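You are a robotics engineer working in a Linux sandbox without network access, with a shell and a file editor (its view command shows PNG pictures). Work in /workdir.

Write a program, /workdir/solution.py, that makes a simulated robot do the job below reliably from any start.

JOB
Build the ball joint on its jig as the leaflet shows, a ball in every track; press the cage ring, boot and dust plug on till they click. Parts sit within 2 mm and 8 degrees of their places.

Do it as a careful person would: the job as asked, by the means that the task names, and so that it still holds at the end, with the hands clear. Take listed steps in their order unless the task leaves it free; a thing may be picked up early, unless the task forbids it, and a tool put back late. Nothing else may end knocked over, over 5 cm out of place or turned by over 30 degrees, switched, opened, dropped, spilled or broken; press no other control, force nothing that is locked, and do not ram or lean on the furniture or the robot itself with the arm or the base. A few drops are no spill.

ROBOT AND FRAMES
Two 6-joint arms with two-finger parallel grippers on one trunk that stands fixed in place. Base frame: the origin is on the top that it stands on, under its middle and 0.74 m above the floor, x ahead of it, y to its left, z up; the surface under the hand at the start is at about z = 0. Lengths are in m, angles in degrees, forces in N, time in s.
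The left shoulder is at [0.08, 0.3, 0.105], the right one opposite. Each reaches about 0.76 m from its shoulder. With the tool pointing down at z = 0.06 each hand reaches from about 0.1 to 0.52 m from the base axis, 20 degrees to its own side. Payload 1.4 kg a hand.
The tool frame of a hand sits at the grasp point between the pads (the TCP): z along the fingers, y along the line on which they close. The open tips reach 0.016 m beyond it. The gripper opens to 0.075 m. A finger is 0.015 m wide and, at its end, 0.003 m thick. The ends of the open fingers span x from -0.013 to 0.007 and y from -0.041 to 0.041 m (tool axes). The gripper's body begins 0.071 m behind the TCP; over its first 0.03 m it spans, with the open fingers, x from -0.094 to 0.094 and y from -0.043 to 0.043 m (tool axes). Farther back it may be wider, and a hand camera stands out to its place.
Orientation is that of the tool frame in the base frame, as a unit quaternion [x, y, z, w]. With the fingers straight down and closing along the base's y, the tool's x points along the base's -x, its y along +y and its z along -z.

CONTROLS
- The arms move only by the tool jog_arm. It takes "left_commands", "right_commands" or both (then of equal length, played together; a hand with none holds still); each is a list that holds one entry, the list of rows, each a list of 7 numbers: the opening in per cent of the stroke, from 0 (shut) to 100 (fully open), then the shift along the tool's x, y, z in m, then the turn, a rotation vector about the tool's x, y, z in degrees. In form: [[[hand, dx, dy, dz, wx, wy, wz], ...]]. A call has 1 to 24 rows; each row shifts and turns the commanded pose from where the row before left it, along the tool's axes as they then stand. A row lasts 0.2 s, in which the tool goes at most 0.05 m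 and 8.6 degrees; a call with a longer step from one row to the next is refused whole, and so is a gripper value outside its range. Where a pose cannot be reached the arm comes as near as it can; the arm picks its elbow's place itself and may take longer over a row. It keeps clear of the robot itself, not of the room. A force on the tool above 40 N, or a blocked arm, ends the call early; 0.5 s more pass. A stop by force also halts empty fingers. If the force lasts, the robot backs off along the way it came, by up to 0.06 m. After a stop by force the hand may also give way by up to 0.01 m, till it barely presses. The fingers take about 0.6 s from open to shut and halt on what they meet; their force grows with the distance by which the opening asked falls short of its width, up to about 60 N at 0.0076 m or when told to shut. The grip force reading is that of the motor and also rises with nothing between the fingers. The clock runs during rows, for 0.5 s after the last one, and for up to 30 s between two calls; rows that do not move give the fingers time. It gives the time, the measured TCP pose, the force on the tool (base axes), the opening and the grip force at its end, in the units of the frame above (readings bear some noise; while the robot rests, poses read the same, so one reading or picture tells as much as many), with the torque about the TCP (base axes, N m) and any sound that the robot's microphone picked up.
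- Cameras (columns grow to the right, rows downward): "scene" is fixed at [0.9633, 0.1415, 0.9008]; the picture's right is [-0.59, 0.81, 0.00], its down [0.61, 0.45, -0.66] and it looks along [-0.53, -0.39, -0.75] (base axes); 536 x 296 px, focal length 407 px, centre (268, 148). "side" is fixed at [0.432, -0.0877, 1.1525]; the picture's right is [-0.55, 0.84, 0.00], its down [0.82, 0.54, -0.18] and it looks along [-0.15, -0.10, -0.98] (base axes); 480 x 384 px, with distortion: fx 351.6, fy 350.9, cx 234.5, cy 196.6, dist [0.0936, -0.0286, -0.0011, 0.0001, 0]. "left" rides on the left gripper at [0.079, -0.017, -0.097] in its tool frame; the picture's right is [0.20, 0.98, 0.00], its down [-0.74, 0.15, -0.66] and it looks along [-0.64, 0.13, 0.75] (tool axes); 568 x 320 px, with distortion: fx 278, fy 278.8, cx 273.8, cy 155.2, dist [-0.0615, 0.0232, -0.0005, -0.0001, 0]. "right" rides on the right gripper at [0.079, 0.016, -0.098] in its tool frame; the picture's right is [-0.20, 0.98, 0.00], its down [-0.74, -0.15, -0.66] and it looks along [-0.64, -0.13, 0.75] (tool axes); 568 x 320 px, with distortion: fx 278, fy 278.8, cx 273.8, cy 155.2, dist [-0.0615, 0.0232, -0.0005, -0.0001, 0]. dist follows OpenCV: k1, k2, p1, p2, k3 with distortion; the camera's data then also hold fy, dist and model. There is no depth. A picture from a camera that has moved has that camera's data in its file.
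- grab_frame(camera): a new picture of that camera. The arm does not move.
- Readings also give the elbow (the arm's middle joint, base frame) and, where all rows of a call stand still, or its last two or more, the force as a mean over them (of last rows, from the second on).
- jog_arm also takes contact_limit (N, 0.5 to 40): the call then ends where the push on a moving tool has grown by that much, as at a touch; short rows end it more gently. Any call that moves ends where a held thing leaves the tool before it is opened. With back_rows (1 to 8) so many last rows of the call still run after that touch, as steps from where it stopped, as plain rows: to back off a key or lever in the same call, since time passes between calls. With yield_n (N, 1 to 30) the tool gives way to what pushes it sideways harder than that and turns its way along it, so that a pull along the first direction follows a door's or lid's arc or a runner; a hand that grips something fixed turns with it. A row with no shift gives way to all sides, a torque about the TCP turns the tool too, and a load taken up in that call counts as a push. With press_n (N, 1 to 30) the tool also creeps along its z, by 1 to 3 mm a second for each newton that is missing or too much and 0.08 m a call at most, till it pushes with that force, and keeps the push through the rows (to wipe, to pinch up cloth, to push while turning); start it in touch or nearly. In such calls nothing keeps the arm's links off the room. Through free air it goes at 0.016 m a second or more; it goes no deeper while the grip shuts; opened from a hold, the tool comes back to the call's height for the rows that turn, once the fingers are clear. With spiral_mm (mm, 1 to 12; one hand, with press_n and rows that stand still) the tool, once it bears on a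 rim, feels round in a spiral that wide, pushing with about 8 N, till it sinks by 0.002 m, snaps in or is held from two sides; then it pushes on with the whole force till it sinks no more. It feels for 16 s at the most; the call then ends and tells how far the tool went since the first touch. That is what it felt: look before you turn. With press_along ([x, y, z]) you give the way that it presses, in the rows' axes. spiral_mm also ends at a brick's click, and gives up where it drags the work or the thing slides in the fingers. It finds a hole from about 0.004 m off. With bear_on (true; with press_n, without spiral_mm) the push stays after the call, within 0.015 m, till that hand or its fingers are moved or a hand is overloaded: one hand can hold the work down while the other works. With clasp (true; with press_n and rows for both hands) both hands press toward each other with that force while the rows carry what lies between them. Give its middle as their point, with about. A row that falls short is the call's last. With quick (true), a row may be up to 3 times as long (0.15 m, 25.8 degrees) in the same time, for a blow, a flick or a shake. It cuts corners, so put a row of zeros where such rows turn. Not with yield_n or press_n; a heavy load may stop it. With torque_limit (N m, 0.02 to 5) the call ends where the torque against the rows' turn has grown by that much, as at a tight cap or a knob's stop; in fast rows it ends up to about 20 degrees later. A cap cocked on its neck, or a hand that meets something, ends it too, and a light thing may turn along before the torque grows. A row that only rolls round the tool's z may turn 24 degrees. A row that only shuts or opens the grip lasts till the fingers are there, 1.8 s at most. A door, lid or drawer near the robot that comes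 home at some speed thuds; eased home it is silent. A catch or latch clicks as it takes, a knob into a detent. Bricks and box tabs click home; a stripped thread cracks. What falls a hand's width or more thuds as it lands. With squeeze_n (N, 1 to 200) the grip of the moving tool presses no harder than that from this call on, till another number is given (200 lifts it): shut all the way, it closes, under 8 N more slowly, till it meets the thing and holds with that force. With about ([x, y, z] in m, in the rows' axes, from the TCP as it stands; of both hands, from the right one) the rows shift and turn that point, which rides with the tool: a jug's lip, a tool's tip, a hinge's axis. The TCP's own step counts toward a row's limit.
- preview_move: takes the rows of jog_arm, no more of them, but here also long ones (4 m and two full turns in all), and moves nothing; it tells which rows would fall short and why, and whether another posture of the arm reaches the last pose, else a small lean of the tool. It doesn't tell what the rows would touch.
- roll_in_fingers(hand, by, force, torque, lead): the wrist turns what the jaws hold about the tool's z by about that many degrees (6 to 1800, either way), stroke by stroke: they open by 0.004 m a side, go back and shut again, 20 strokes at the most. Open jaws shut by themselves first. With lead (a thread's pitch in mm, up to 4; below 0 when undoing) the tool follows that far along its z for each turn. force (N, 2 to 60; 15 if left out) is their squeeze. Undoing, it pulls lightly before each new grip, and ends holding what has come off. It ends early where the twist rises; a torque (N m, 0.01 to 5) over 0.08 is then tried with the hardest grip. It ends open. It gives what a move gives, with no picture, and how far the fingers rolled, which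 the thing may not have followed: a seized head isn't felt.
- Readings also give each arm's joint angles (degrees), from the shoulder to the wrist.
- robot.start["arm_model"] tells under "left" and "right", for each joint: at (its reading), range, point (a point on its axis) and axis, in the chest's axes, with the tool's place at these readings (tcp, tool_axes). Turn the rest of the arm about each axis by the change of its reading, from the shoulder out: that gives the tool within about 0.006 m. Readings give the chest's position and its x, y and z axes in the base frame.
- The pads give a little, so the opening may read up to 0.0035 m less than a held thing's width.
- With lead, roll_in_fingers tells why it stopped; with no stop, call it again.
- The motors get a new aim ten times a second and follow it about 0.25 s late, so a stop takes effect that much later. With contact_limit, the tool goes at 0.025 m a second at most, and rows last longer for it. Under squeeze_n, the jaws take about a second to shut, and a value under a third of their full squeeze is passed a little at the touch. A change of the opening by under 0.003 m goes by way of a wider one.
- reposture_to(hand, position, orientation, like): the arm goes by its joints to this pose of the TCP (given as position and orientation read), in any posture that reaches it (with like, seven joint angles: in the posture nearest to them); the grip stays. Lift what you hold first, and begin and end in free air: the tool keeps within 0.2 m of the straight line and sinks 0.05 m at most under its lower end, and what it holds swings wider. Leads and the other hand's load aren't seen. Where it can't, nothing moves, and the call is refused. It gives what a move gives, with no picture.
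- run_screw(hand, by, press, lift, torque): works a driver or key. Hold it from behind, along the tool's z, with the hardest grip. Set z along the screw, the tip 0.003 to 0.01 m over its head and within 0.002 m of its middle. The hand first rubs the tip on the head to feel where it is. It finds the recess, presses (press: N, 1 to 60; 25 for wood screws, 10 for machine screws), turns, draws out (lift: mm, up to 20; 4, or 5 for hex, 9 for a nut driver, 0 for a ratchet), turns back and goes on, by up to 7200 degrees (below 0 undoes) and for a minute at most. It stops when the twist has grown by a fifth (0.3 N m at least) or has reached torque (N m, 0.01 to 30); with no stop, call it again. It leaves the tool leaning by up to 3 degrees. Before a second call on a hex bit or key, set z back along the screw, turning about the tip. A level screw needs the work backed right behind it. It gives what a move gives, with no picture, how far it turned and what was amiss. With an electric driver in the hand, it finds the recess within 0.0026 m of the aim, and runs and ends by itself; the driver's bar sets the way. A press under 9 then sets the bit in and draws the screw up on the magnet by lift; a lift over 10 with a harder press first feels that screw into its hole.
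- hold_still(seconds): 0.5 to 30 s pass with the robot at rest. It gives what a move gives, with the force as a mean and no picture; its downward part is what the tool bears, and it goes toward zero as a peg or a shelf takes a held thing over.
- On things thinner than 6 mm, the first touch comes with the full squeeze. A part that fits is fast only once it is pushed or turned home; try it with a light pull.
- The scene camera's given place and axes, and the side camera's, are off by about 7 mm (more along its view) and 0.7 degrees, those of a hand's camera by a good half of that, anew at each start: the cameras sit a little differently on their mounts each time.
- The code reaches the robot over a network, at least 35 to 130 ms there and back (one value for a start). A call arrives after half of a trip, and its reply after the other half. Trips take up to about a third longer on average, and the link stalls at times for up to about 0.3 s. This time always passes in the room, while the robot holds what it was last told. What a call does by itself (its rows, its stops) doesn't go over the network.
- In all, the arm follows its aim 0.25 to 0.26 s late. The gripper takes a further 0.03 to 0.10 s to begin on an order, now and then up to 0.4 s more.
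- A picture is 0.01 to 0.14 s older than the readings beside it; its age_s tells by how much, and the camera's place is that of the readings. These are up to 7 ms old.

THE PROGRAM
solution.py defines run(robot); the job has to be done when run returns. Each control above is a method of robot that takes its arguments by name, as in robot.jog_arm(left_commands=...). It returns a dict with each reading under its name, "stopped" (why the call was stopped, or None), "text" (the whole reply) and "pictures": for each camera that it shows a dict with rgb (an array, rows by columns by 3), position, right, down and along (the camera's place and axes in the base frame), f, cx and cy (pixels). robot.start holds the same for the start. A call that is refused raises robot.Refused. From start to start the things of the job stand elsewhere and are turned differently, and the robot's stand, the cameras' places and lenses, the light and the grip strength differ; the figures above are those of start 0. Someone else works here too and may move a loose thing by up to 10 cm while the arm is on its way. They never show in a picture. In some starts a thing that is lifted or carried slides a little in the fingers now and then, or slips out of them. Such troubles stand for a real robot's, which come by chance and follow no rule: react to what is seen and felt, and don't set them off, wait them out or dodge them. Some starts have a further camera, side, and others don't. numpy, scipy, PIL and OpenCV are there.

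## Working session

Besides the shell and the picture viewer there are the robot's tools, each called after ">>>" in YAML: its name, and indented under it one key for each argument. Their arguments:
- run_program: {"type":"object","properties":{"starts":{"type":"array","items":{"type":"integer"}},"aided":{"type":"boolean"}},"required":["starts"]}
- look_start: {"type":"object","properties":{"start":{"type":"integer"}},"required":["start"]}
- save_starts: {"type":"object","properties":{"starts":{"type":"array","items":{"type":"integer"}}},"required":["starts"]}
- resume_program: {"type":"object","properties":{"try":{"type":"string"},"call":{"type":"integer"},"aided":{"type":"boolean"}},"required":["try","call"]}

Start 0 reads:
clock: 0.0
left_position: [0.3995, 0.2949, 0.1206]
left_orientation: [-0.001, 1.0, -0.005, -0.002]
left_ft_force: [0.2, -1.3, -0.7]
left_torque: [0.0, -0.01, -0.03]
left_opening: 0.0749
left_finger_force: 0.0
left_joint angles: [0.5, 25.2, 0.0, 74.7, 80.2, 89.4, 0.6]
left_elbow: [0.1919, 0.299, 0.3441]
right_position: [0.3944, -0.295, 0.1248]
right_orientation: [0.002, 1.0, 0.005, -0.018]
right_ft_force: [-0.1, 0.2, 0.2]
right_torque: [-0.02, 0.02, -0.03]
right_opening: 0.0749
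right_finger_force: 0.1
right_joint angles: [0.5, 26.0, 0.0, 73.0, 83.0, 89.3, 0.6]
right_elbow: [0.196, -0.299, 0.342]
chest position: [-0.0001, -0.0001, 0.1048]
chest axes: [[1.0, 0.0, 0.0], [0.0, 1.0, 0.0], [0.0, 0.0, 1.0]]
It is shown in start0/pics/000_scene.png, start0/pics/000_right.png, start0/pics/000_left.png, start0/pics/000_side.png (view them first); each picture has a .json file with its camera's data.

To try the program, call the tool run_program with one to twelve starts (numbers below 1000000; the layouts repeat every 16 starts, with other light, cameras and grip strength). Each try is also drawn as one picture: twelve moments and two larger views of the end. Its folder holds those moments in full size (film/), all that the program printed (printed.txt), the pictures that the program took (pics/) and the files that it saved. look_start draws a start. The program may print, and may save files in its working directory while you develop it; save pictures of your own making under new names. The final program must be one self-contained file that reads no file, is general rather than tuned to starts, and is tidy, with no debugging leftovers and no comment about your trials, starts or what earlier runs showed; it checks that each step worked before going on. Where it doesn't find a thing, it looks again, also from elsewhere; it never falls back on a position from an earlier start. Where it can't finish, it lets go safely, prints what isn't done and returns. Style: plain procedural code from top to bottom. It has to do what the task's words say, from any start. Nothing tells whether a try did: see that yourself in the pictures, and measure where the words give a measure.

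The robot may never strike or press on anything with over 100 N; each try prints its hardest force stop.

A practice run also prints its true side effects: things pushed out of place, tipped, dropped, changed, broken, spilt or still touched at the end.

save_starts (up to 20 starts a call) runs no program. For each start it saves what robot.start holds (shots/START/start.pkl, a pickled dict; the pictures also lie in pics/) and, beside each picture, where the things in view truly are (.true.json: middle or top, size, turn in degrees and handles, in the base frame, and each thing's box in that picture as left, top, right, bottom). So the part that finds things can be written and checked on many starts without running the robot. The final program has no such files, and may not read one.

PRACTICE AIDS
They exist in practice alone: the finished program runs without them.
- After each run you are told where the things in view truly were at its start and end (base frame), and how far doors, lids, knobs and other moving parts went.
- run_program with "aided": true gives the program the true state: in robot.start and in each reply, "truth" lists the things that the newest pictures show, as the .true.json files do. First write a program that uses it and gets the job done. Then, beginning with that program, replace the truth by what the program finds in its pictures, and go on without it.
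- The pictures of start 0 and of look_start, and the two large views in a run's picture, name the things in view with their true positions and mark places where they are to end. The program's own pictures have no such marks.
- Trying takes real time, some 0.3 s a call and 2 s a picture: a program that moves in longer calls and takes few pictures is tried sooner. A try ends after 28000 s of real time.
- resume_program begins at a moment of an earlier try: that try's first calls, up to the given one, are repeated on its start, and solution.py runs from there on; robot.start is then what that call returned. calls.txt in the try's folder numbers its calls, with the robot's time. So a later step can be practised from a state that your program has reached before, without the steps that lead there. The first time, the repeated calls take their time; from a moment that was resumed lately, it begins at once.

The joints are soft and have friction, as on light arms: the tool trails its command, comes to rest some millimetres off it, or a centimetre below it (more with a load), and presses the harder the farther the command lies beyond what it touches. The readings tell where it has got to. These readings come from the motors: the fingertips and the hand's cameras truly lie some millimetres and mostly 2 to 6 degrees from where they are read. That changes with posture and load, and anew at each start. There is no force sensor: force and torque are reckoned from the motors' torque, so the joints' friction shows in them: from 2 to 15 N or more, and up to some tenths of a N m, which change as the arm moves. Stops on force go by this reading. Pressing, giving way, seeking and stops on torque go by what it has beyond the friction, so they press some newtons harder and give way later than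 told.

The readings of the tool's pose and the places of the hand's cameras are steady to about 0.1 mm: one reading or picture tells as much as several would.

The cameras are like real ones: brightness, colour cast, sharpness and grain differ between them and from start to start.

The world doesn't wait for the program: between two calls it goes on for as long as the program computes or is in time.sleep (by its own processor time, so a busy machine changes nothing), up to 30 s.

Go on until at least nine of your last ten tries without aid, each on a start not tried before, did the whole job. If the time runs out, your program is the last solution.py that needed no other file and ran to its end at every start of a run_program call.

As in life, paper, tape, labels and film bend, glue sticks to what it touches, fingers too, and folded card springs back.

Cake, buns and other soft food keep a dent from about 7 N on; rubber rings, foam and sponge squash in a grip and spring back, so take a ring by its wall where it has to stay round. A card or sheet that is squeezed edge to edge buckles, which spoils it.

```bash
cd /workdir; ls -laR . | head -50; cat start0/pics/*.json; nproc; free -g
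```

```text
.:
total 16
drwxr-xr-x  4 agent agent 4096 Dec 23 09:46 .
drwxr-xr-x 22 root  root  4096 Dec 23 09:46 ..
drwxr-xr-x  2 agent agent 4096 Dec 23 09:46 pics
drwxr-xr-x  3 agent agent 4096 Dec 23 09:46 start0

./pics:
total 8
drwxr-xr-x 2 agent agent 4096 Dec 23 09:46 .
drwxr-xr-x 4 agent agent 4096 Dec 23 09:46 ..

./start0:
total 12
drwxr-xr-x 3 agent agent 4096 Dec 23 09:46 .
drwxr-xr-x 4 agent agent 4096 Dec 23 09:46 ..
drwxr-xr-x 2 agent agent 4096 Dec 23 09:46 pics

./start0/pics:
total 1036
drwxr-xr-x 2 agent agent   4096 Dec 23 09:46 .
drwxr-xr-x 3 agent agent   4096 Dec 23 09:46 ..
-rw-r--r-- 1 agent agent    275 Jan  1  1970 000_left.json
-rw-r--r-- 1 agent agent 224403 Jan  1  1970 000_left.png
-rw-r--r-- 1 agent agent    276 Jan  1  1970 000_right.json
-rw-r--r-- 1 agent agent 204603 Jan  1  1970 000_right.png
-rw-r--r-- 1 agent agent    198 Jan  1  1970 000_scene.json
-rw-r--r-- 1 agent agent 285941 Jan  1  1970 000_scene.png
-rw-r--r-- 1 agent agent    273 Jan  1  1970 000_side.json
-rw-r--r-- 1 agent agent 318055 Jan  1  1970 000_side.png
{"position": [0.3196, 0.2789, 0.218], "right": [-0.2041, 0.9789, -0.01], "down": [0.7406, 0.161, 0.6524], "along": [0.6403, 0.1257, -0.7578], "f": 278.0, "cx": 273.8, "cy": 155.2, "fy": 278.8, "dist": [-0.0615, 0.0232, -0.0005, -0.0001, 0], "model": "radial", "age_s": 0.047}{"position": [0.3201, -0.279, 0.2261], "right": [0.2071, 0.9783, 0.003], "down": [0.7601, -0.1629, 0.629], "along": [0.6159, -0.128, -0.7773], "f": 278.0, "cx": 273.8, "cy": 155.2, "fy": 278.8, "dist": [-0.0615, 0.0232, -0.0005, -0.0001, 0], "model": "radial", "age_s": 0.041}{"position": [0.9633, 0.1415, 0.9008], "right": [-0.5913, 0.8064, 0.0], "down": [0.6072, 0.4452, -0.6581], "along": [-0.5307, -0.3892, -0.7529], "f": 406.6, "cx": 268.0, "cy":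 148.0, "age_s": 0.068}{"position": [0.432, -0.0877, 1.1525], "right": [-0.5472, 0.837, 0.0], "down": [0.8236, 0.5385, -0.178], "along": [-0.149, -0.0974, -0.984], "f": 351.6, "cx": 234.5, "cy": 196.6, "fy": 350.9, "dist": [0.0936, -0.0286, -0.0011, 0.0001, 0], "model": "radial", "age_s": 0.061}2
               total        used        free      shared  buff/cache   available
Mem:               3           0           3           0           0           3
Swap:              0           0           0
```

View /workdir/start0/pics/000_scene.png

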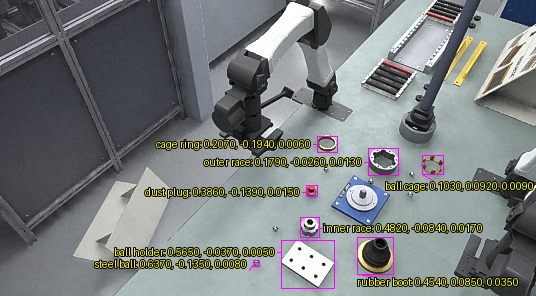

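View /workdir/start0/pics/000_right.png

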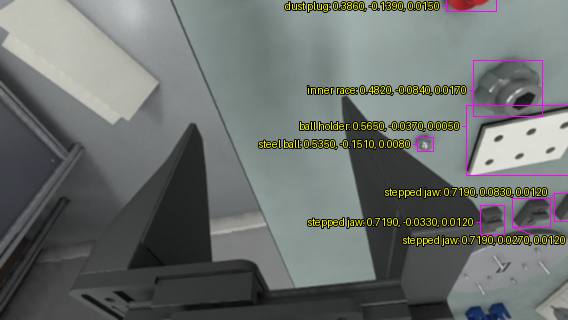

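View /workdir/start0/pics/000_left.png

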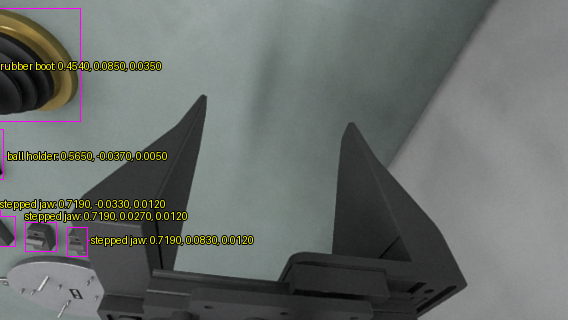

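View /workdir/start0/pics/000_side.png

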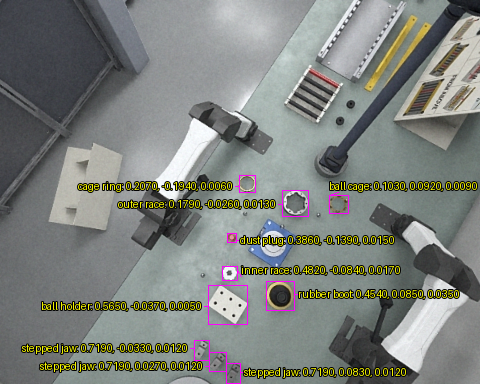

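>>> save_starts:
  starts: [0,1,2,3,4,5,6,7,8,9,10,11,12,13,14,15]

```text
shots/0: start.pkl, pics/000_scene.true.json, pics/000_right.true.json, pics/000_left.true.json, pics/000_side.true.json
shots/1: start.pkl, pics/000_scene.true.json, pics/000_right.true.json, pics/000_left.true.json, pics/000_side.true.json
shots/2: start.pkl, pics/000_scene.true.json, pics/000_right.true.json, pics/000_left.true.json, pics/000_side.true.json
shots/3: start.pkl, pics/000_scene.true.json, pics/000_right.true.json, pics/000_left.true.json, pics/000_side.true.json
shots/4: start.pkl, pics/000_scene.true.json, pics/000_right.true.json, pics/000_left.true.json, pics/000_side.true.json
shots/5: start.pkl, pics/000_scene.true.json, pics/000_right.true.json, pics/000_left.true.json, pics/000_side.true.json
shots/6: start.pkl, pics/000_scene.true.json, pics/000_right.true.json, pics/000_left.true.json, pics/000_side.true.json
shots/7: start.pkl, pics/000_scene.true.json, pics/000_right.true.json, pics/000_left.true.json, pics/000_side.true.json
shots/8: start.pkl, pics/000_scene.true.json, pics/000_right.true.json, pics/000_left.true.json, pics/000_side.true.json
shots/9: start.pkl, pics/000_scene.true.json, pics/000_right.true.json, pics/000_left.true.json, pics/000_side.true.json
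shots/10: start.pkl, pics/000_scene.true.json, pics/000_right.true.json, pics/000_left.true.json, pics/000_side.true.json
shots/11: start.pkl, pics/000_scene.true.json, pics/000_right.true.json, pics/000_left.true.json, pics/000_side.true.json
shots/12: start.pkl, pics/000_scene.true.json, pics/000_right.true.json, pics/000_left.true.json, pics/000_side.true.json
shots/13: start.pkl, pics/000_scene.true.json, pics/000_right.true.json, pics/000_left.true.json, pics/000_side.true.json
shots/14: start.pkl, pics/000_scene.true.json, pics/000_right.true.json, pics/000_left.true.json, pics/000_side.true.json
shots/15: start.pkl, pics/000_scene.true.json, pics/000_right.true.json, pics/000_left.true.json, pics/000_side.true.json
```

>>> look_start:
  start: 1

```text
clock: 0.0
left_position: [0.3075, 0.2955, 0.1808]
left_orientation: [0.0, 0.968, -0.006, 0.252]
left_ft_force: [-0.4, -0.7, 0.6]
left_torque: [-0.04, -0.01, -0.04]
left_opening: 0.075
left_finger_force: 0.0
left_joint angles: [0.7, -21.3, 0.0, 111.1, 61.1, 89.7, 0.7]
left_elbow: [-0.016, 0.3009, 0.3511]
right_position: [0.3963, -0.2949, 0.1228]
right_orientation: [-0.005, 1.0, 0.007, -0.011]
right_ft_force: [-0.8, -0.2, -0.3]
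right_torque: [-0.01, -0.02, -0.02]
right_opening: 0.075
right_finger_force: 0.0
right_joint angles: [0.5, 25.7, 0.0, 73.8, 81.9, 89.2, -0.2]
right_elbow: [0.194, -0.299, 0.343]
chest position: [-0.0, -0.0002, 0.1051]
chest axes: [[1.0, 0.0, 0.0], [0.0, 1.0, 0.0], [0.0, 0.0, 1.0]]
pictures: runs/002_start1/pics/000_scene.png, runs/002_start1/pics/000_right.png, runs/002_start1/pics/000_left.png, runs/002_start1/pics/000_side.png
```

```bash
cd /workdir; ls -R shots/0 runs; cat shots/0/pics/000_scene.true.json; echo; cat shots/0/pics/000_side.true.json; echo; python3 -c "
import pickle,pprint
s=pickle.load(open('shots/0/start.pkl','rb'))
for k,v in s.items():
    if k=='pictures':
        for c,p in v.items(): print(c,{a:(b if a!='rgb' else b.shape) for a,b in p.items()})
    else: print(k, ':', pprint.pformat(v, width=200))
"
```

```text
runs:
002_start1

runs/002_start1:
pics

runs/002_start1/pics:
000_left.json
000_left.png
000_right.json
000_right.png
000_scene.json
000_scene.png
000_side.json
000_side.png

shots/0:
pics
start.pkl

shots/0/pics:
000_left.json
000_left.png
000_left.true.json
000_right.json
000_right.png
000_right.true.json
000_scene.json
000_scene.png
000_scene.true.json
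000_side.json
000_side.png
000_side.true.json
{"time_s": 0.0, "things": [{"name": "outer race", "centre": [0.179, -0.026, 0.013], "size": [0.08, 0.08, 0.026], "yaw": -32.0, "tilt": 0, "foot_top_z": [0.0, 0.026], "box": [368, 148, 398, 175]}, {"name": "ball cage", "centre": [0.103, 0.092, 0.009], "size": [0.056, 0.056, 0.018], "yaw": 113.0, "tilt": 0, "foot_top_z": [0.0, 0.019], "box": [422, 155, 443, 174]}, {"name": "inner race", "centre": [0.482, -0.084, 0.017], "size": [0.044, 0.046, 0.034], "yaw": 26.0, "tilt": 0, "foot_top_z": [0.0, 0.034], "box": [300, 217, 319, 237]}, {"name": "steel ball", "centre": [0.535, -0.151, 0.008], "size": [0.015, 0.015, 0.015], "yaw": 123.0, "tilt": 0, "foot_top_z": [0.0, 0.015]}, {"name": "steel ball", "centre": [0.637, -0.135, 0.008], "size": [0.015, 0.015, 0.015], "yaw": 61.0, "tilt": 0, "foot_top_z": [0.0, 0.015], "box": [253, 260, 259, 266]}, {"name": "cage ring", "centre": [0.207, -0.194, 0.006], "size": [0.056, 0.055, 0.012], "yaw": 121.0, "tilt": 0, "foot_top_z": [0.0, 0.012], "box": [317, 136, 337, 152]}, {"name": "rubber boot", "centre": [0.454, 0.085, 0.035], "size": [0.088, 0.086, 0.069], "yaw": -126.0, "tilt": 0, "foot_top_z": [0.0, 0.069], "box": [357, 237, 393, 274]}, {"name": "dust plug", "centre": [0.386, -0.139, 0.015], "size": [0.03, 0.03, 0.029], "yaw": -134.0, "tilt": 0, "foot_top_z": [0.0, 0.029], "box": [306, 185, 317, 196]}, {"name": "ball holder", "centre": [0.565, -0.037, 0.005], "size": [0.072, 0.104, 0.01], "yaw": 0.0, "tilt": 0, "foot_top_z": [0.0, 0.01], "box": [281, 240, 334, 288]}, {"name": "stepped jaw", "centre": [0.719, 0.083, 0.012], "size": [0.049, 0.022, 0.023], "yaw": 3.0, "tilt": 0, "foot_top_z": [0.0, 0.023]}, {"name": "stepped jaw", "centre": [0.719, 0.027, 0.012], "size": [0.049, 0.022, 0.023], "yaw":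 -6.0, "tilt": 0, "foot_top_z": [0.0, 0.023]}, {"name": "stepped jaw", "centre": [0.719, -0.033, 0.012], "size": [0.049, 0.022, 0.023], "yaw": 4.0, "tilt": 0, "foot_top_z": [0.0, 0.023]}]}
{"time_s": 0.0, "things": [{"name": "outer race", "centre": [0.179, -0.026, 0.013], "size": [0.08, 0.08, 0.026], "yaw": -32.0, "tilt": 0, "foot_top_z": [0.0, 0.026], "box": [282, 190, 308, 216]}, {"name": "ball cage", "centre": [0.103, 0.092, 0.009], "size": [0.056, 0.056, 0.018], "yaw": 113.0, "tilt": 0, "foot_top_z": [0.0, 0.019], "box": [329, 195, 348, 213]}, {"name": "inner race", "centre": [0.482, -0.084, 0.017], "size": [0.044, 0.046, 0.034], "yaw": 26.0, "tilt": 0, "foot_top_z": [0.0, 0.034], "box": [222, 266, 237, 280]}, {"name": "steel ball", "centre": [0.535, -0.151, 0.008], "size": [0.015, 0.015, 0.015], "yaw": 123.0, "tilt": 0, "foot_top_z": [0.0, 0.015]}, {"name": "steel ball", "centre": [0.637, -0.135, 0.008], "size": [0.015, 0.015, 0.015], "yaw": 61.0, "tilt": 0, "foot_top_z": [0.0, 0.015]}, {"name": "cage ring", "centre": [0.207, -0.194, 0.006], "size": [0.056, 0.055, 0.012], "yaw": 121.0, "tilt": 0, "foot_top_z": [0.0, 0.012], "box": [239, 175, 255, 192]}, {"name": "rubber boot", "centre": [0.454, 0.085, 0.035], "size": [0.088, 0.086, 0.069], "yaw": -126.0, "tilt": 0, "foot_top_z": [0.0, 0.069], "box": [266, 281, 294, 310]}, {"name": "dust plug", "centre": [0.386, -0.139, 0.015], "size": [0.03, 0.03, 0.029], "yaw": -134.0, "tilt": 0, "foot_top_z": [0.0, 0.029], "box": [227, 233, 236, 242]}, {"name": "ball holder", "centre": [0.565, -0.037, 0.005], "size": [0.072, 0.104, 0.01], "yaw": 0.0, "tilt": 0, "foot_top_z": [0.0, 0.01], "box": [208, 285, 247, 324]}, {"name": "stepped jaw", "centre": [0.719, 0.083, 0.012], "size": [0.049, 0.022, 0.023], "yaw": 3.0, "tilt": 0, "foot_top_z":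 [0.0, 0.023], "box": [226, 363, 240, 383]}, {"name": "stepped jaw", "centre": [0.719, 0.027, 0.012], "size": [0.049, 0.022, 0.023], "yaw": -6.0, "tilt": 0, "foot_top_z": [0.0, 0.023], "box": [209, 352, 226, 371]}, {"name": "stepped jaw", "centre": [0.719, -0.033, 0.012], "size": [0.049, 0.022, 0.023], "yaw": 4.0, "tilt": 0, "foot_top_z": [0.0, 0.023], "box": [194, 340, 209, 360]}]}
stopped : None
text : ('clock: 0.0\n'
 'left_position: [0.3995, 0.2949, 0.1206]\n'
 'left_orientation: [-0.001, 1.0, -0.005, -0.002]\n'
 'left_ft_force: [0.2, -1.3, -0.7]\n'
 'left_torque: [0.0, -0.01, -0.03]\n'
 'left_opening: 0.0749\n'
 'left_finger_force: 0.0\n'
 'left_joint angles: [0.5, 25.2, 0.0, 74.7, 80.2, 89.4, 0.6]\n'
 'left_elbow: [0.1919, 0.299, 0.3441]\n'
 'right_position: [0.3944, -0.295, 0.1248]\n'
 'right_orientation: [0.002, 1.0, 0.005, -0.018]\n'
 'right_ft_force: [-0.1, 0.2, 0.2]\n'
 'right_torque: [-0.02, 0.02, -0.03]\n'
 'right_opening: 0.0749\n'
 'right_finger_force: 0.1\n'
 'right_joint angles: [0.5, 26.0, 0.0, 73.0, 83.0, 89.3, 0.6]\n'
 'right_elbow: [0.196, -0.299, 0.342]\n'
 'chest position: [-0.0001, -0.0001, 0.1048]\n'
 'chest axes: [[1.0, 0.0, 0.0], [0.0, 1.0, 0.0], [0.0, 0.0, 1.0]]')
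clock : 0.0
left_position : [0.3995, 0.2949, 0.1206]
left_orientation : [-0.001, 1.0, -0.005, -0.002]
left_ft_force : [0.2, -1.3, -0.7]
left_torque : [0.0, -0.01, -0.03]
left_opening : 0.0749
left_finger_force : 0.0
left_joint angles : [0.5, 25.2, 0.0, 74.7, 80.2, 89.4, 0.6]
left_elbow : [0.1919, 0.299, 0.3441]
right_position : [0.3944, -0.295, 0.1248]
right_orientation : [0.002, 1.0, 0.005, -0.018]
right_ft_force : [-0.1, 0.2, 0.2]
right_torque : [-0.02, 0.02, -0.03]
right_opening : 0.0749
right_finger_force : 0.1
right_joint angles : [0.5, 26.0, 0.0, 73.0, 83.0, 89.3, 0.6]
right_elbow : [0.196, -0.299, 0.342]
chest position : [-0.0001, -0.0001, 0.1048]
chest axes : [[1.0, 0.0, 0.0], [0.0, 1.0, 0.0], [0.0, 0.0, 1.0]]
scene {'position': array([0.9633, 0.1415, 0.9008]), 'right': array([-0.5913,  0.8064,  0.    ]), 'down': array([ 0.6072,  0.4452, -0.6581]), 'along': array([-0.5307, -0.3892, -0.7529]), 'f': 406.6, 'cx': 268.0, 'cy': 148.0, 'age_s': 0.068, 'rgb': (296, 536, 3)}
right {'position': array([ 0.3201, -0.279 ,  0.2261]), 'right': array([0.2071, 0.9783, 0.003 ]), 'down': array([ 0.7601, -0.1629,  0.629 ]), 'along': array([ 0.6159, -0.128 , -0.7773]), 'f': 278.0, 'cx': 273.8, 'cy': 155.2, 'fy': 278.8, 'dist': array([-0.0615,  0.0232, -0.0005, -0.0001,  0.    ]), 'model': 'radial', 'age_s': 0.041, 'rgb': (320, 568, 3)}
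left {'position': array([0.3196, 0.2789, 0.218 ]), 'right': array([-0.2041,  0.9789, -0.01  ]), 'down': array([0.7406, 0.161 , 0.6524]), 'along': array([ 0.6403,  0.1257, -0.7578]), 'f': 278.0, 'cx': 273.8, 'cy': 155.2, 'fy': 278.8, 'dist': array([-0.0615,  0.0232, -0.0005, -0.0001,  0.    ]), 'model': 'radial', 'age_s': 0.047, 'rgb': (320, 568, 3)}
side {'position': array([ 0.432 , -0.0877,  1.1525]), 'right': array([-0.5472,  0.837 ,  0.    ]), 'down': array([ 0.8236,  0.5385, -0.178 ]), 'along': array([-0.149 , -0.0974, -0.984 ]), 'f': 351.6, 'cx': 234.5, 'cy': 196.6, 'fy': 350.9, 'dist': array([ 0.0936, -0.0286, -0.0011,  0.0001,  0.    ]), 'model': 'radial', 'age_s': 0.061, 'rgb': (384, 480, 3)}
arm_model : {'left': {'at': [0.5, 25.21, 0.0, 74.75, 80.25, 89.43, 0.62],
          'axis': [[0.0, 0.0, -1.0], [0.0087, 1.0, 0.0], [0.0, 0.0, 0.0], [0.0087, 1.0, 0.0], [0.0087, 1.0, 0.0], [1.0, -0.0087, -0.0035], [0.0036, 0.0098, 0.9999]],
          'point': [[0.06, 0.3, -0.0409], [0.08, 0.2998, 0.0], [0.08, 0.2998, 0.0], [0.1924, 0.2988, 0.2389], [0.4441, 0.2966, 0.2556], [0.4833, 0.2963, 0.1815], [0.4437, 0.2963, 0.1463]],
          'range': [[-148.0, 173.0], [-88.0, 118.0], [0.0, 0.0], [2.0, 175.0], [-88.0, 88.0], [2.0, 178.0], [-118.0, 118.0]],
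          'slides': [False, False, False, False, False, False, False],
          'tcp': [0.3993, 0.2949, 0.0155],
          'tool_axes': [[-1.0, -0.0021, 0.0036], [-0.0021, 1.0, -0.0098], [-0.0036, -0.0098, -0.9999]]},
 'right': {'at': [0.46, 25.97, 0.0, 73.03, 83.02, 89.34, 0.63],
           'axis': [[0.0, 0.0, 1.0], [-0.008, 1.0, 0.0], [0.0, 0.0, 0.0], [-0.008, 1.0, 0.0], [-0.008, 1.0, 0.0], [-0.9993, -0.008, 0.0353], [-0.0354, 0.0112, -0.9993]],
           'point': [[0.06, -0.3, -0.0409], [0.08, -0.2998, 0.0], [0.08, -0.2998, 0.0], [0.1956, -0.2989, 0.2374], [0.447, -0.2969, 0.2583], [0.4838, -0.2966, 0.1829], [0.4431, -0.2965, 0.1491]],
           'range': [[-148.0, 173.0], [-88.0, 118.0], [0.0, 0.0], [2.0, 175.0], [-88.0, 88.0], [2.0, 178.0], [-118.0, 118.0]],
           'slides': [False, False, False, False, False, False, False],
           'tcp': [0.3945, -0.2949, 0.0197],
           'tool_axes': [[-0.9994, 0.0029, 0.0354], [0.0033, 0.9999, 0.0111], [-0.0354, 0.0112, -0.9993]]}}
```

View /workdir/runs/002_start1/pics/000_scene.png

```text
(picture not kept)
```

```bash
cd /workdir; mkdir -p tmp; cat > montage.py <<'E'
import sys, numpy as np
from PIL import Image, ImageDraw
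def montage(files, out, cols=2, scale=1.0, labels=None):
    ims=[Image.open(f).convert('RGB') if isinstance(f,str) else Image.fromarray(f) for f in files]
    ims=[i.resize((int(i.width*scale),int(i.height*scale)),Image.LANCZOS) for i in ims]
    w=max(i.width for i in ims);h=max(i.height for i in ims)
    rows=(len(ims)+cols-1)//cols
    M=Image.new('RGB',(w*cols,h*rows))
    for k,i in enumerate(ims):
        M.paste(i,((k%cols)*w,(k//cols)*h))
        l=labels[k] if labels else (files[k] if isinstance(files[k],str) else str(k))
        ImageDraw.Draw(M).text(((k%cols)*w+2,(k//cols)*h+2),str(l)[-40:],fill=(255,255,0))
    M.save(out)
if __name__=='__main__':
    montage(sys.argv[4:],sys.argv[1],int(sys.argv[2]),float(sys.argv[3]))
E
python3 montage.py tmp/m1.png 3 1.0 shots/{0,1,2,3,4,5,6,7,8}/pics/000_scene.png
python3 montage.py tmp/m2.png 3 1.0 shots/{9,10,11,12,13,14,15}/pics/000_scene.png
python3 - <<'E'
import pickle,json
for i in range(16):
    s=pickle.load(open(f'shots/{i}/start.pkl','rb'))
    print(i, s['left_position'], s['right_position'], s['chest position'])
    for c,p in s['pictures'].items():
        print('   ',c,p['rgb'].shape,p['position'],p['along'],p['f'],p.get('dist'))
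E
```

```text
0 [0.3995, 0.2949, 0.1206] [0.3944, -0.295, 0.1248] [-0.0001, -0.0001, 0.1048]
    scene (296, 536, 3) [0.9633 0.1415 0.9008] [-0.5307 -0.3892 -0.7529] 406.6 None
    right (320, 568, 3) [ 0.3201 -0.279   0.2261] [ 0.6159 -0.128  -0.7773] 278.0 [-0.0615  0.0232 -0.0005 -0.0001  0.    ]
    left (320, 568, 3) [0.3196 0.2789 0.218 ] [ 0.6403  0.1257 -0.7578] 278.0 [-0.0615  0.0232 -0.0005 -0.0001  0.    ]
    side (384, 480, 3) [ 0.432  -0.0877  1.1525] [-0.149  -0.0974 -0.984 ] 351.6 [ 0.0936 -0.0286 -0.0011  0.0001  0.    ]
1 [0.3075, 0.2955, 0.1808] [0.3963, -0.2949, 0.1228] [-0.0, -0.0002, 0.1051]
    scene (296, 536, 3) [ 0.3296 -1.1465  0.3231] [-0.0097  0.9746 -0.2236] 406.6 None
    right (320, 568, 3) [ 0.3194 -0.2817  0.2233] [ 0.6262 -0.1164 -0.7709] 278.0 [-0.0615  0.0232 -0.0005 -0.0001  0.    ]
    left (320, 568, 3) [0.1916 0.2807 0.2279] [ 0.9293  0.1258 -0.3474] 278.0 [-0.0615  0.0232 -0.0005 -0.0001  0.    ]
    side (384, 480, 3) [-0.8337  0.0217  0.8472] [ 0.8341 -0.1586 -0.5284] 489.3 [ 0.0936 -0.0286 -0.0011  0.0001  0.    ]
2 [0.3963, 0.2944, 0.1155] [0.3977, -0.2945, 0.1214] [-0.0, -0.0001, 0.1051]
    scene (296, 536, 3) [-0.2029 -0.3556  0.8674] [ 0.4773  0.534  -0.6979] 406.6 None
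    right (320, 568, 3) [ 0.3224 -0.2789  0.2218] [ 0.6237 -0.1257 -0.7715] 278.0 [-0.0615  0.0232 -0.0005 -0.0001  0.    ]
    left (320, 568, 3) [0.3209 0.2795 0.2116] [ 0.6309  0.1277 -0.7653] 278.0 [-0.0615  0.0232 -0.0005 -0.0001  0.    ]
    side (384, 480, 3) [ 0.504  -0.052   1.0874] [-0.2651  0.2753 -0.9241] 380.6 [ 0.0936 -0.0286 -0.0011  0.0001  0.    ]
3 [0.4, 0.2948, 0.1272] [0.3972, -0.2943, 0.1206] [0.0002, 0.0001, 0.1048]
    scene (296, 536, 3) [1.1699 0.2202 0.4083] [-0.9403 -0.1103 -0.322 ] 406.6 None
    right (320, 568, 3) [ 0.3191 -0.2796  0.2203] [ 0.6324 -0.125  -0.7645] 278.0 [-0.0615  0.0232 -0.0005 -0.0001  0.    ]
    left (320, 568, 3) [0.3222 0.2795 0.225 ] [ 0.6408  0.1276 -0.757 ] 278.0 [-0.0615  0.0232 -0.0005 -0.0001  0.    ]
    side (384, 480, 3) [ 0.3007 -0.1978  1.0314] [ 0.0295  0.4166 -0.9086] 446.9 [ 0.0936 -0.0286 -0.0011  0.0001  0.    ]
4 [0.3075, 0.2954, 0.1811] [0.399, -0.2945, 0.1207] [0.0, -0.0001, 0.105]
    scene (296, 536, 3) [-0.3839 -0.1001  0.8307] [ 0.6476 -0.0059 -0.762 ] 394.9 None
    right (320, 568, 3) [ 0.3217 -0.2802  0.2211] [ 0.6308 -0.1241 -0.7661] 278.0 [-0.0615  0.0232 -0.0005 -0.0001  0.    ]
    left (320, 568, 3) [0.1917 0.2805 0.2279] [ 0.93    0.1272 -0.3447] 278.0 [-0.0615  0.0232 -0.0005 -0.0001  0.    ]
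    side (384, 480, 3) [0.3169 0.1438 0.999 ] [-0.066  -0.3402 -0.938 ] 449.3 [ 0.0936 -0.0286 -0.0011  0.0001  0.    ]
5 [0.3981, 0.296, 0.1125] [0.3988, -0.2945, 0.1194] [-0.0001, 0.0, 0.105]
    scene (296, 536, 3) [-0.3052 -0.547   0.6986] [ 0.5457  0.6471 -0.5324] 406.6 None
    right (320, 568, 3) [ 0.3213 -0.2786  0.2195] [ 0.6285 -0.1266 -0.7674] 278.0 [-0.0615  0.0232 -0.0005 -0.0001  0.    ]
    left (320, 568, 3) [0.3205 0.279  0.2104] [ 0.6392  0.1311 -0.7578] 278.0 [-0.0615  0.0232 -0.0005 -0.0001  0.    ]
    side (384, 480, 3) [ 0.2783 -0.0958  1.1431] [-0.0582  0.1977 -0.9785] 318.8 [ 0.0936 -0.0286 -0.0011  0.0001  0.    ]
6 [0.399, 0.2942, 0.1131] [0.3983, -0.2946, 0.1205] [0.0001, -0.0001, 0.1051]
    scene (296, 536, 3) [-0.2241 -0.2852  0.9029] [ 0.4873  0.4427 -0.7527] 406.6 None
    right (320, 568, 3) [ 0.3219 -0.2786  0.2209] [ 0.6236 -0.1257 -0.7715] 278.0 [-0.0615  0.0232 -0.0005 -0.0001  0.    ]
    left (320, 568, 3) [0.3205 0.2783 0.2115] [ 0.6385  0.1255 -0.7593] 278.0 [-0.0615  0.0232 -0.0005 -0.0001  0.    ]
    side (384, 480, 3) [0.0261 0.2277 1.0819] [ 0.1932 -0.0349 -0.9805] 394.3 [ 0.0936 -0.0286 -0.0011  0.0001  0.    ]
7 [0.399, 0.2949, 0.1256] [0.3966, -0.295, 0.129] [0.0, -0.0001, 0.105]
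    scene (296, 536, 3) [-0.1368 -0.4675  0.8505] [ 0.3437  0.6251 -0.7008] 406.6 None
    right (320, 568, 3) [ 0.3208 -0.2789  0.2296] [ 0.6227 -0.1248 -0.7725] 278.0 [-0.0615  0.0232 -0.0005 -0.0001  0.    ]
    left (320, 568, 3) [0.3203 0.2788 0.2236] [ 0.6393  0.128  -0.7582] 278.0 [-0.0615  0.0232 -0.0005 -0.0001  0.    ]
    side (384, 480, 3) [0.3334 0.051  1.124 ] [-0.0983  0.1603 -0.9822] 412.1 [ 0.0936 -0.0286 -0.0011  0.0001  0.    ]
8 [0.3875, 0.2206, 0.1312] [0.3974, -0.2946, 0.1216] [-0.0, 0.0001, 0.1052]
    scene (296, 536, 3) [-0.2632 -0.1638  0.7504] [ 0.6869  0.0536 -0.7248] 406.6 None
    right (320, 568, 3) [ 0.3205 -0.2795  0.2221] [ 0.6251 -0.1261 -0.7703] 278.0 [-0.0615  0.0232 -0.0005 -0.0001  0.    ]
    left (320, 568, 3) [0.3106 0.2051 0.23  ] [ 0.6329  0.1271 -0.7637] 278.0 [-0.0615  0.0232 -0.0005 -0.0001  0.    ]
    side (384, 480, 3) [ 0.3801 -0.2591  1.0271] [-0.0118  0.1496 -0.9887] 338.6 [ 0.0936 -0.0286 -0.0011  0.0001  0.    ]
9 [0.3977, 0.2945, 0.1167] [0.3985, -0.2949, 0.1209] [-0.0001, 0.0002, 0.1051]
    scene (296, 536, 3) [-0.0711 -0.3634  0.886 ] [ 0.3107  0.5041 -0.8058] 400.3 None
    right (320, 568, 3) [ 0.3223 -0.2801  0.221 ] [ 0.6269 -0.1257 -0.7689] 278.0 [-0.0615  0.0232 -0.0005 -0.0001  0.    ]
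    left (320, 568, 3) [0.3198 0.2799 0.2152] [ 0.637   0.1247 -0.7607] 278.0 [-0.0615  0.0232 -0.0005 -0.0001  0.    ]
    side (384, 480, 3) [0.6058 0.2337 1.3414] [-0.3132 -0.0555 -0.9481] 513.1 [ 0.0936 -0.0286 -0.0011  0.0001  0.    ]
10 [0.396, 0.2949, 0.116] [0.3992, -0.2948, 0.1204] [-0.0002, 0.0, 0.1051]
    scene (296, 536, 3) [-0.1206 -0.6545  0.6756] [ 0.3578  0.7208 -0.5936] 405.0 None
    right (320, 568, 3) [ 0.3224 -0.2805  0.2204] [ 0.6297 -0.1263 -0.7665] 278.0 [-0.0615  0.0232 -0.0005 -0.0001  0.    ]
    left (320, 568, 3) [0.3191 0.2799 0.2151] [ 0.6296  0.1286 -0.7662] 278.0 [-0.0615  0.0232 -0.0005 -0.0001  0.    ]
    side (384, 480, 3) [ 0.04   -0.189   1.0457] [ 0.2017  0.1338 -0.9703] 386.9 [ 0.0936 -0.0286 -0.0011  0.0001  0.    ]
11 [0.3979, 0.2944, 0.115] [0.3983, -0.2949, 0.1207] [-0.0001, -0.0, 0.1049]
    scene (296, 536, 3) [-0.1843 -0.5827  0.7231] [ 0.4198  0.6714 -0.6107] 406.6 None
    right (320, 568, 3) [ 0.3229 -0.2801  0.221 ] [ 0.6243 -0.1271 -0.7707] 278.0 [-0.0615  0.0232 -0.0005 -0.0001  0.    ]
    left (320, 568, 3) [0.3196 0.2796 0.2135] [ 0.6356  0.1263 -0.7617] 278.0 [-0.0615  0.0232 -0.0005 -0.0001  0.    ]
    side (384, 480, 3) [-0.0988  0.0244  1.0413] [ 0.2897 -0.0084 -0.9571] 469.2 [ 0.0936 -0.0286 -0.0011  0.0001  0.    ]
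12 [0.3999, 0.2948, 0.1156] [0.3977, -0.2947, 0.1207] [-0.0001, 0.0002, 0.1049]
    scene (296, 536, 3) [-0.3249  0.4857  0.6686] [ 0.6572 -0.4884 -0.5741] 406.6 None
    right (320, 568, 3) [ 0.3206 -0.2794  0.2209] [ 0.6261 -0.128  -0.7692] 278.0 [-0.0615  0.0232 -0.0005 -0.0001  0.    ]
    left (320, 568, 3) [0.3221 0.279  0.2135] [ 0.6421  0.1257 -0.7563] 278.0 [-0.0615  0.0232 -0.0005 -0.0001  0.    ]
    side (384, 480, 3) [ 0.0053 -0.1513  1.0089] [ 0.2936  0.197  -0.9354] 465.2 [ 0.0936 -0.0286 -0.0011  0.0001  0.    ]
13 [0.3937, 0.2941, 0.1166] [0.3995, -0.2946, 0.1205] [-0.0001, -0.0002, 0.1051]
    scene (296, 536, 3) [ 0.0866 -0.4496  0.9042] [ 0.1193  0.6099 -0.7834] 406.6 None
    right (320, 568, 3) [ 0.3218 -0.2792  0.2206] [ 0.6298 -0.1276 -0.7662] 278.0 [-0.0615  0.0232 -0.0005 -0.0001  0.    ]
    left (320, 568, 3) [0.3183 0.2786 0.2162] [ 0.6236  0.1255 -0.7716] 278.0 [-0.0615  0.0232 -0.0005 -0.0001  0.    ]
    side (384, 480, 3) [-0.0768  0.1172  1.0638] [ 0.331  -0.016  -0.9435] 509.2 [ 0.0936 -0.0286 -0.0011  0.0001  0.    ]
14 [0.2982, 0.2426, 0.1273] [0.399, -0.2948, 0.121] [0.0001, 0.0001, 0.1049]
    scene (296, 536, 3) [-0.4097 -0.036   0.8033] [ 0.679  -0.1144 -0.7252] 391.6 None
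    right (320, 568, 3) [ 0.3223 -0.2783  0.2209] [ 0.6297 -0.1298 -0.7659] 278.0 [-0.0615  0.0232 -0.0005 -0.0001  0.    ]
    left (320, 568, 3) [0.2202 0.2266 0.2258] [ 0.6364  0.1243 -0.7612] 278.0 [-0.0615  0.0232 -0.0005 -0.0001  0.    ]
    side (384, 480, 3) [-0.2332 -0.2196  1.3606] [ 0.3244  0.0447 -0.9448] 498.9 [ 0.0936 -0.0286 -0.0011  0.0001  0.    ]
15 [0.3031, 0.242, 0.1298] [0.3968, -0.2952, 0.1312] [-0.0, -0.0, 0.1051]
    scene (296, 536, 3) [-0.1406 -0.3481  0.8567] [ 0.564   0.2667 -0.7815] 397.6 None
    right (320, 568, 3) [ 0.3203 -0.2792  0.2306] [ 0.6331 -0.1281 -0.7634] 278.0 [-0.0615  0.0232 -0.0005 -0.0001  0.    ]
    left (320, 568, 3) [0.2228 0.2273 0.2267] [ 0.6528  0.1235 -0.7474] 278.0 [-0.0615  0.0232 -0.0005 -0.0001  0.    ]
    side (384, 480, 3) [0.8648 0.1435 0.895 ] [-0.45   -0.3237 -0.8323] 441.4 [ 0.0936 -0.0286 -0.0011  0.0001  0.    ]
```

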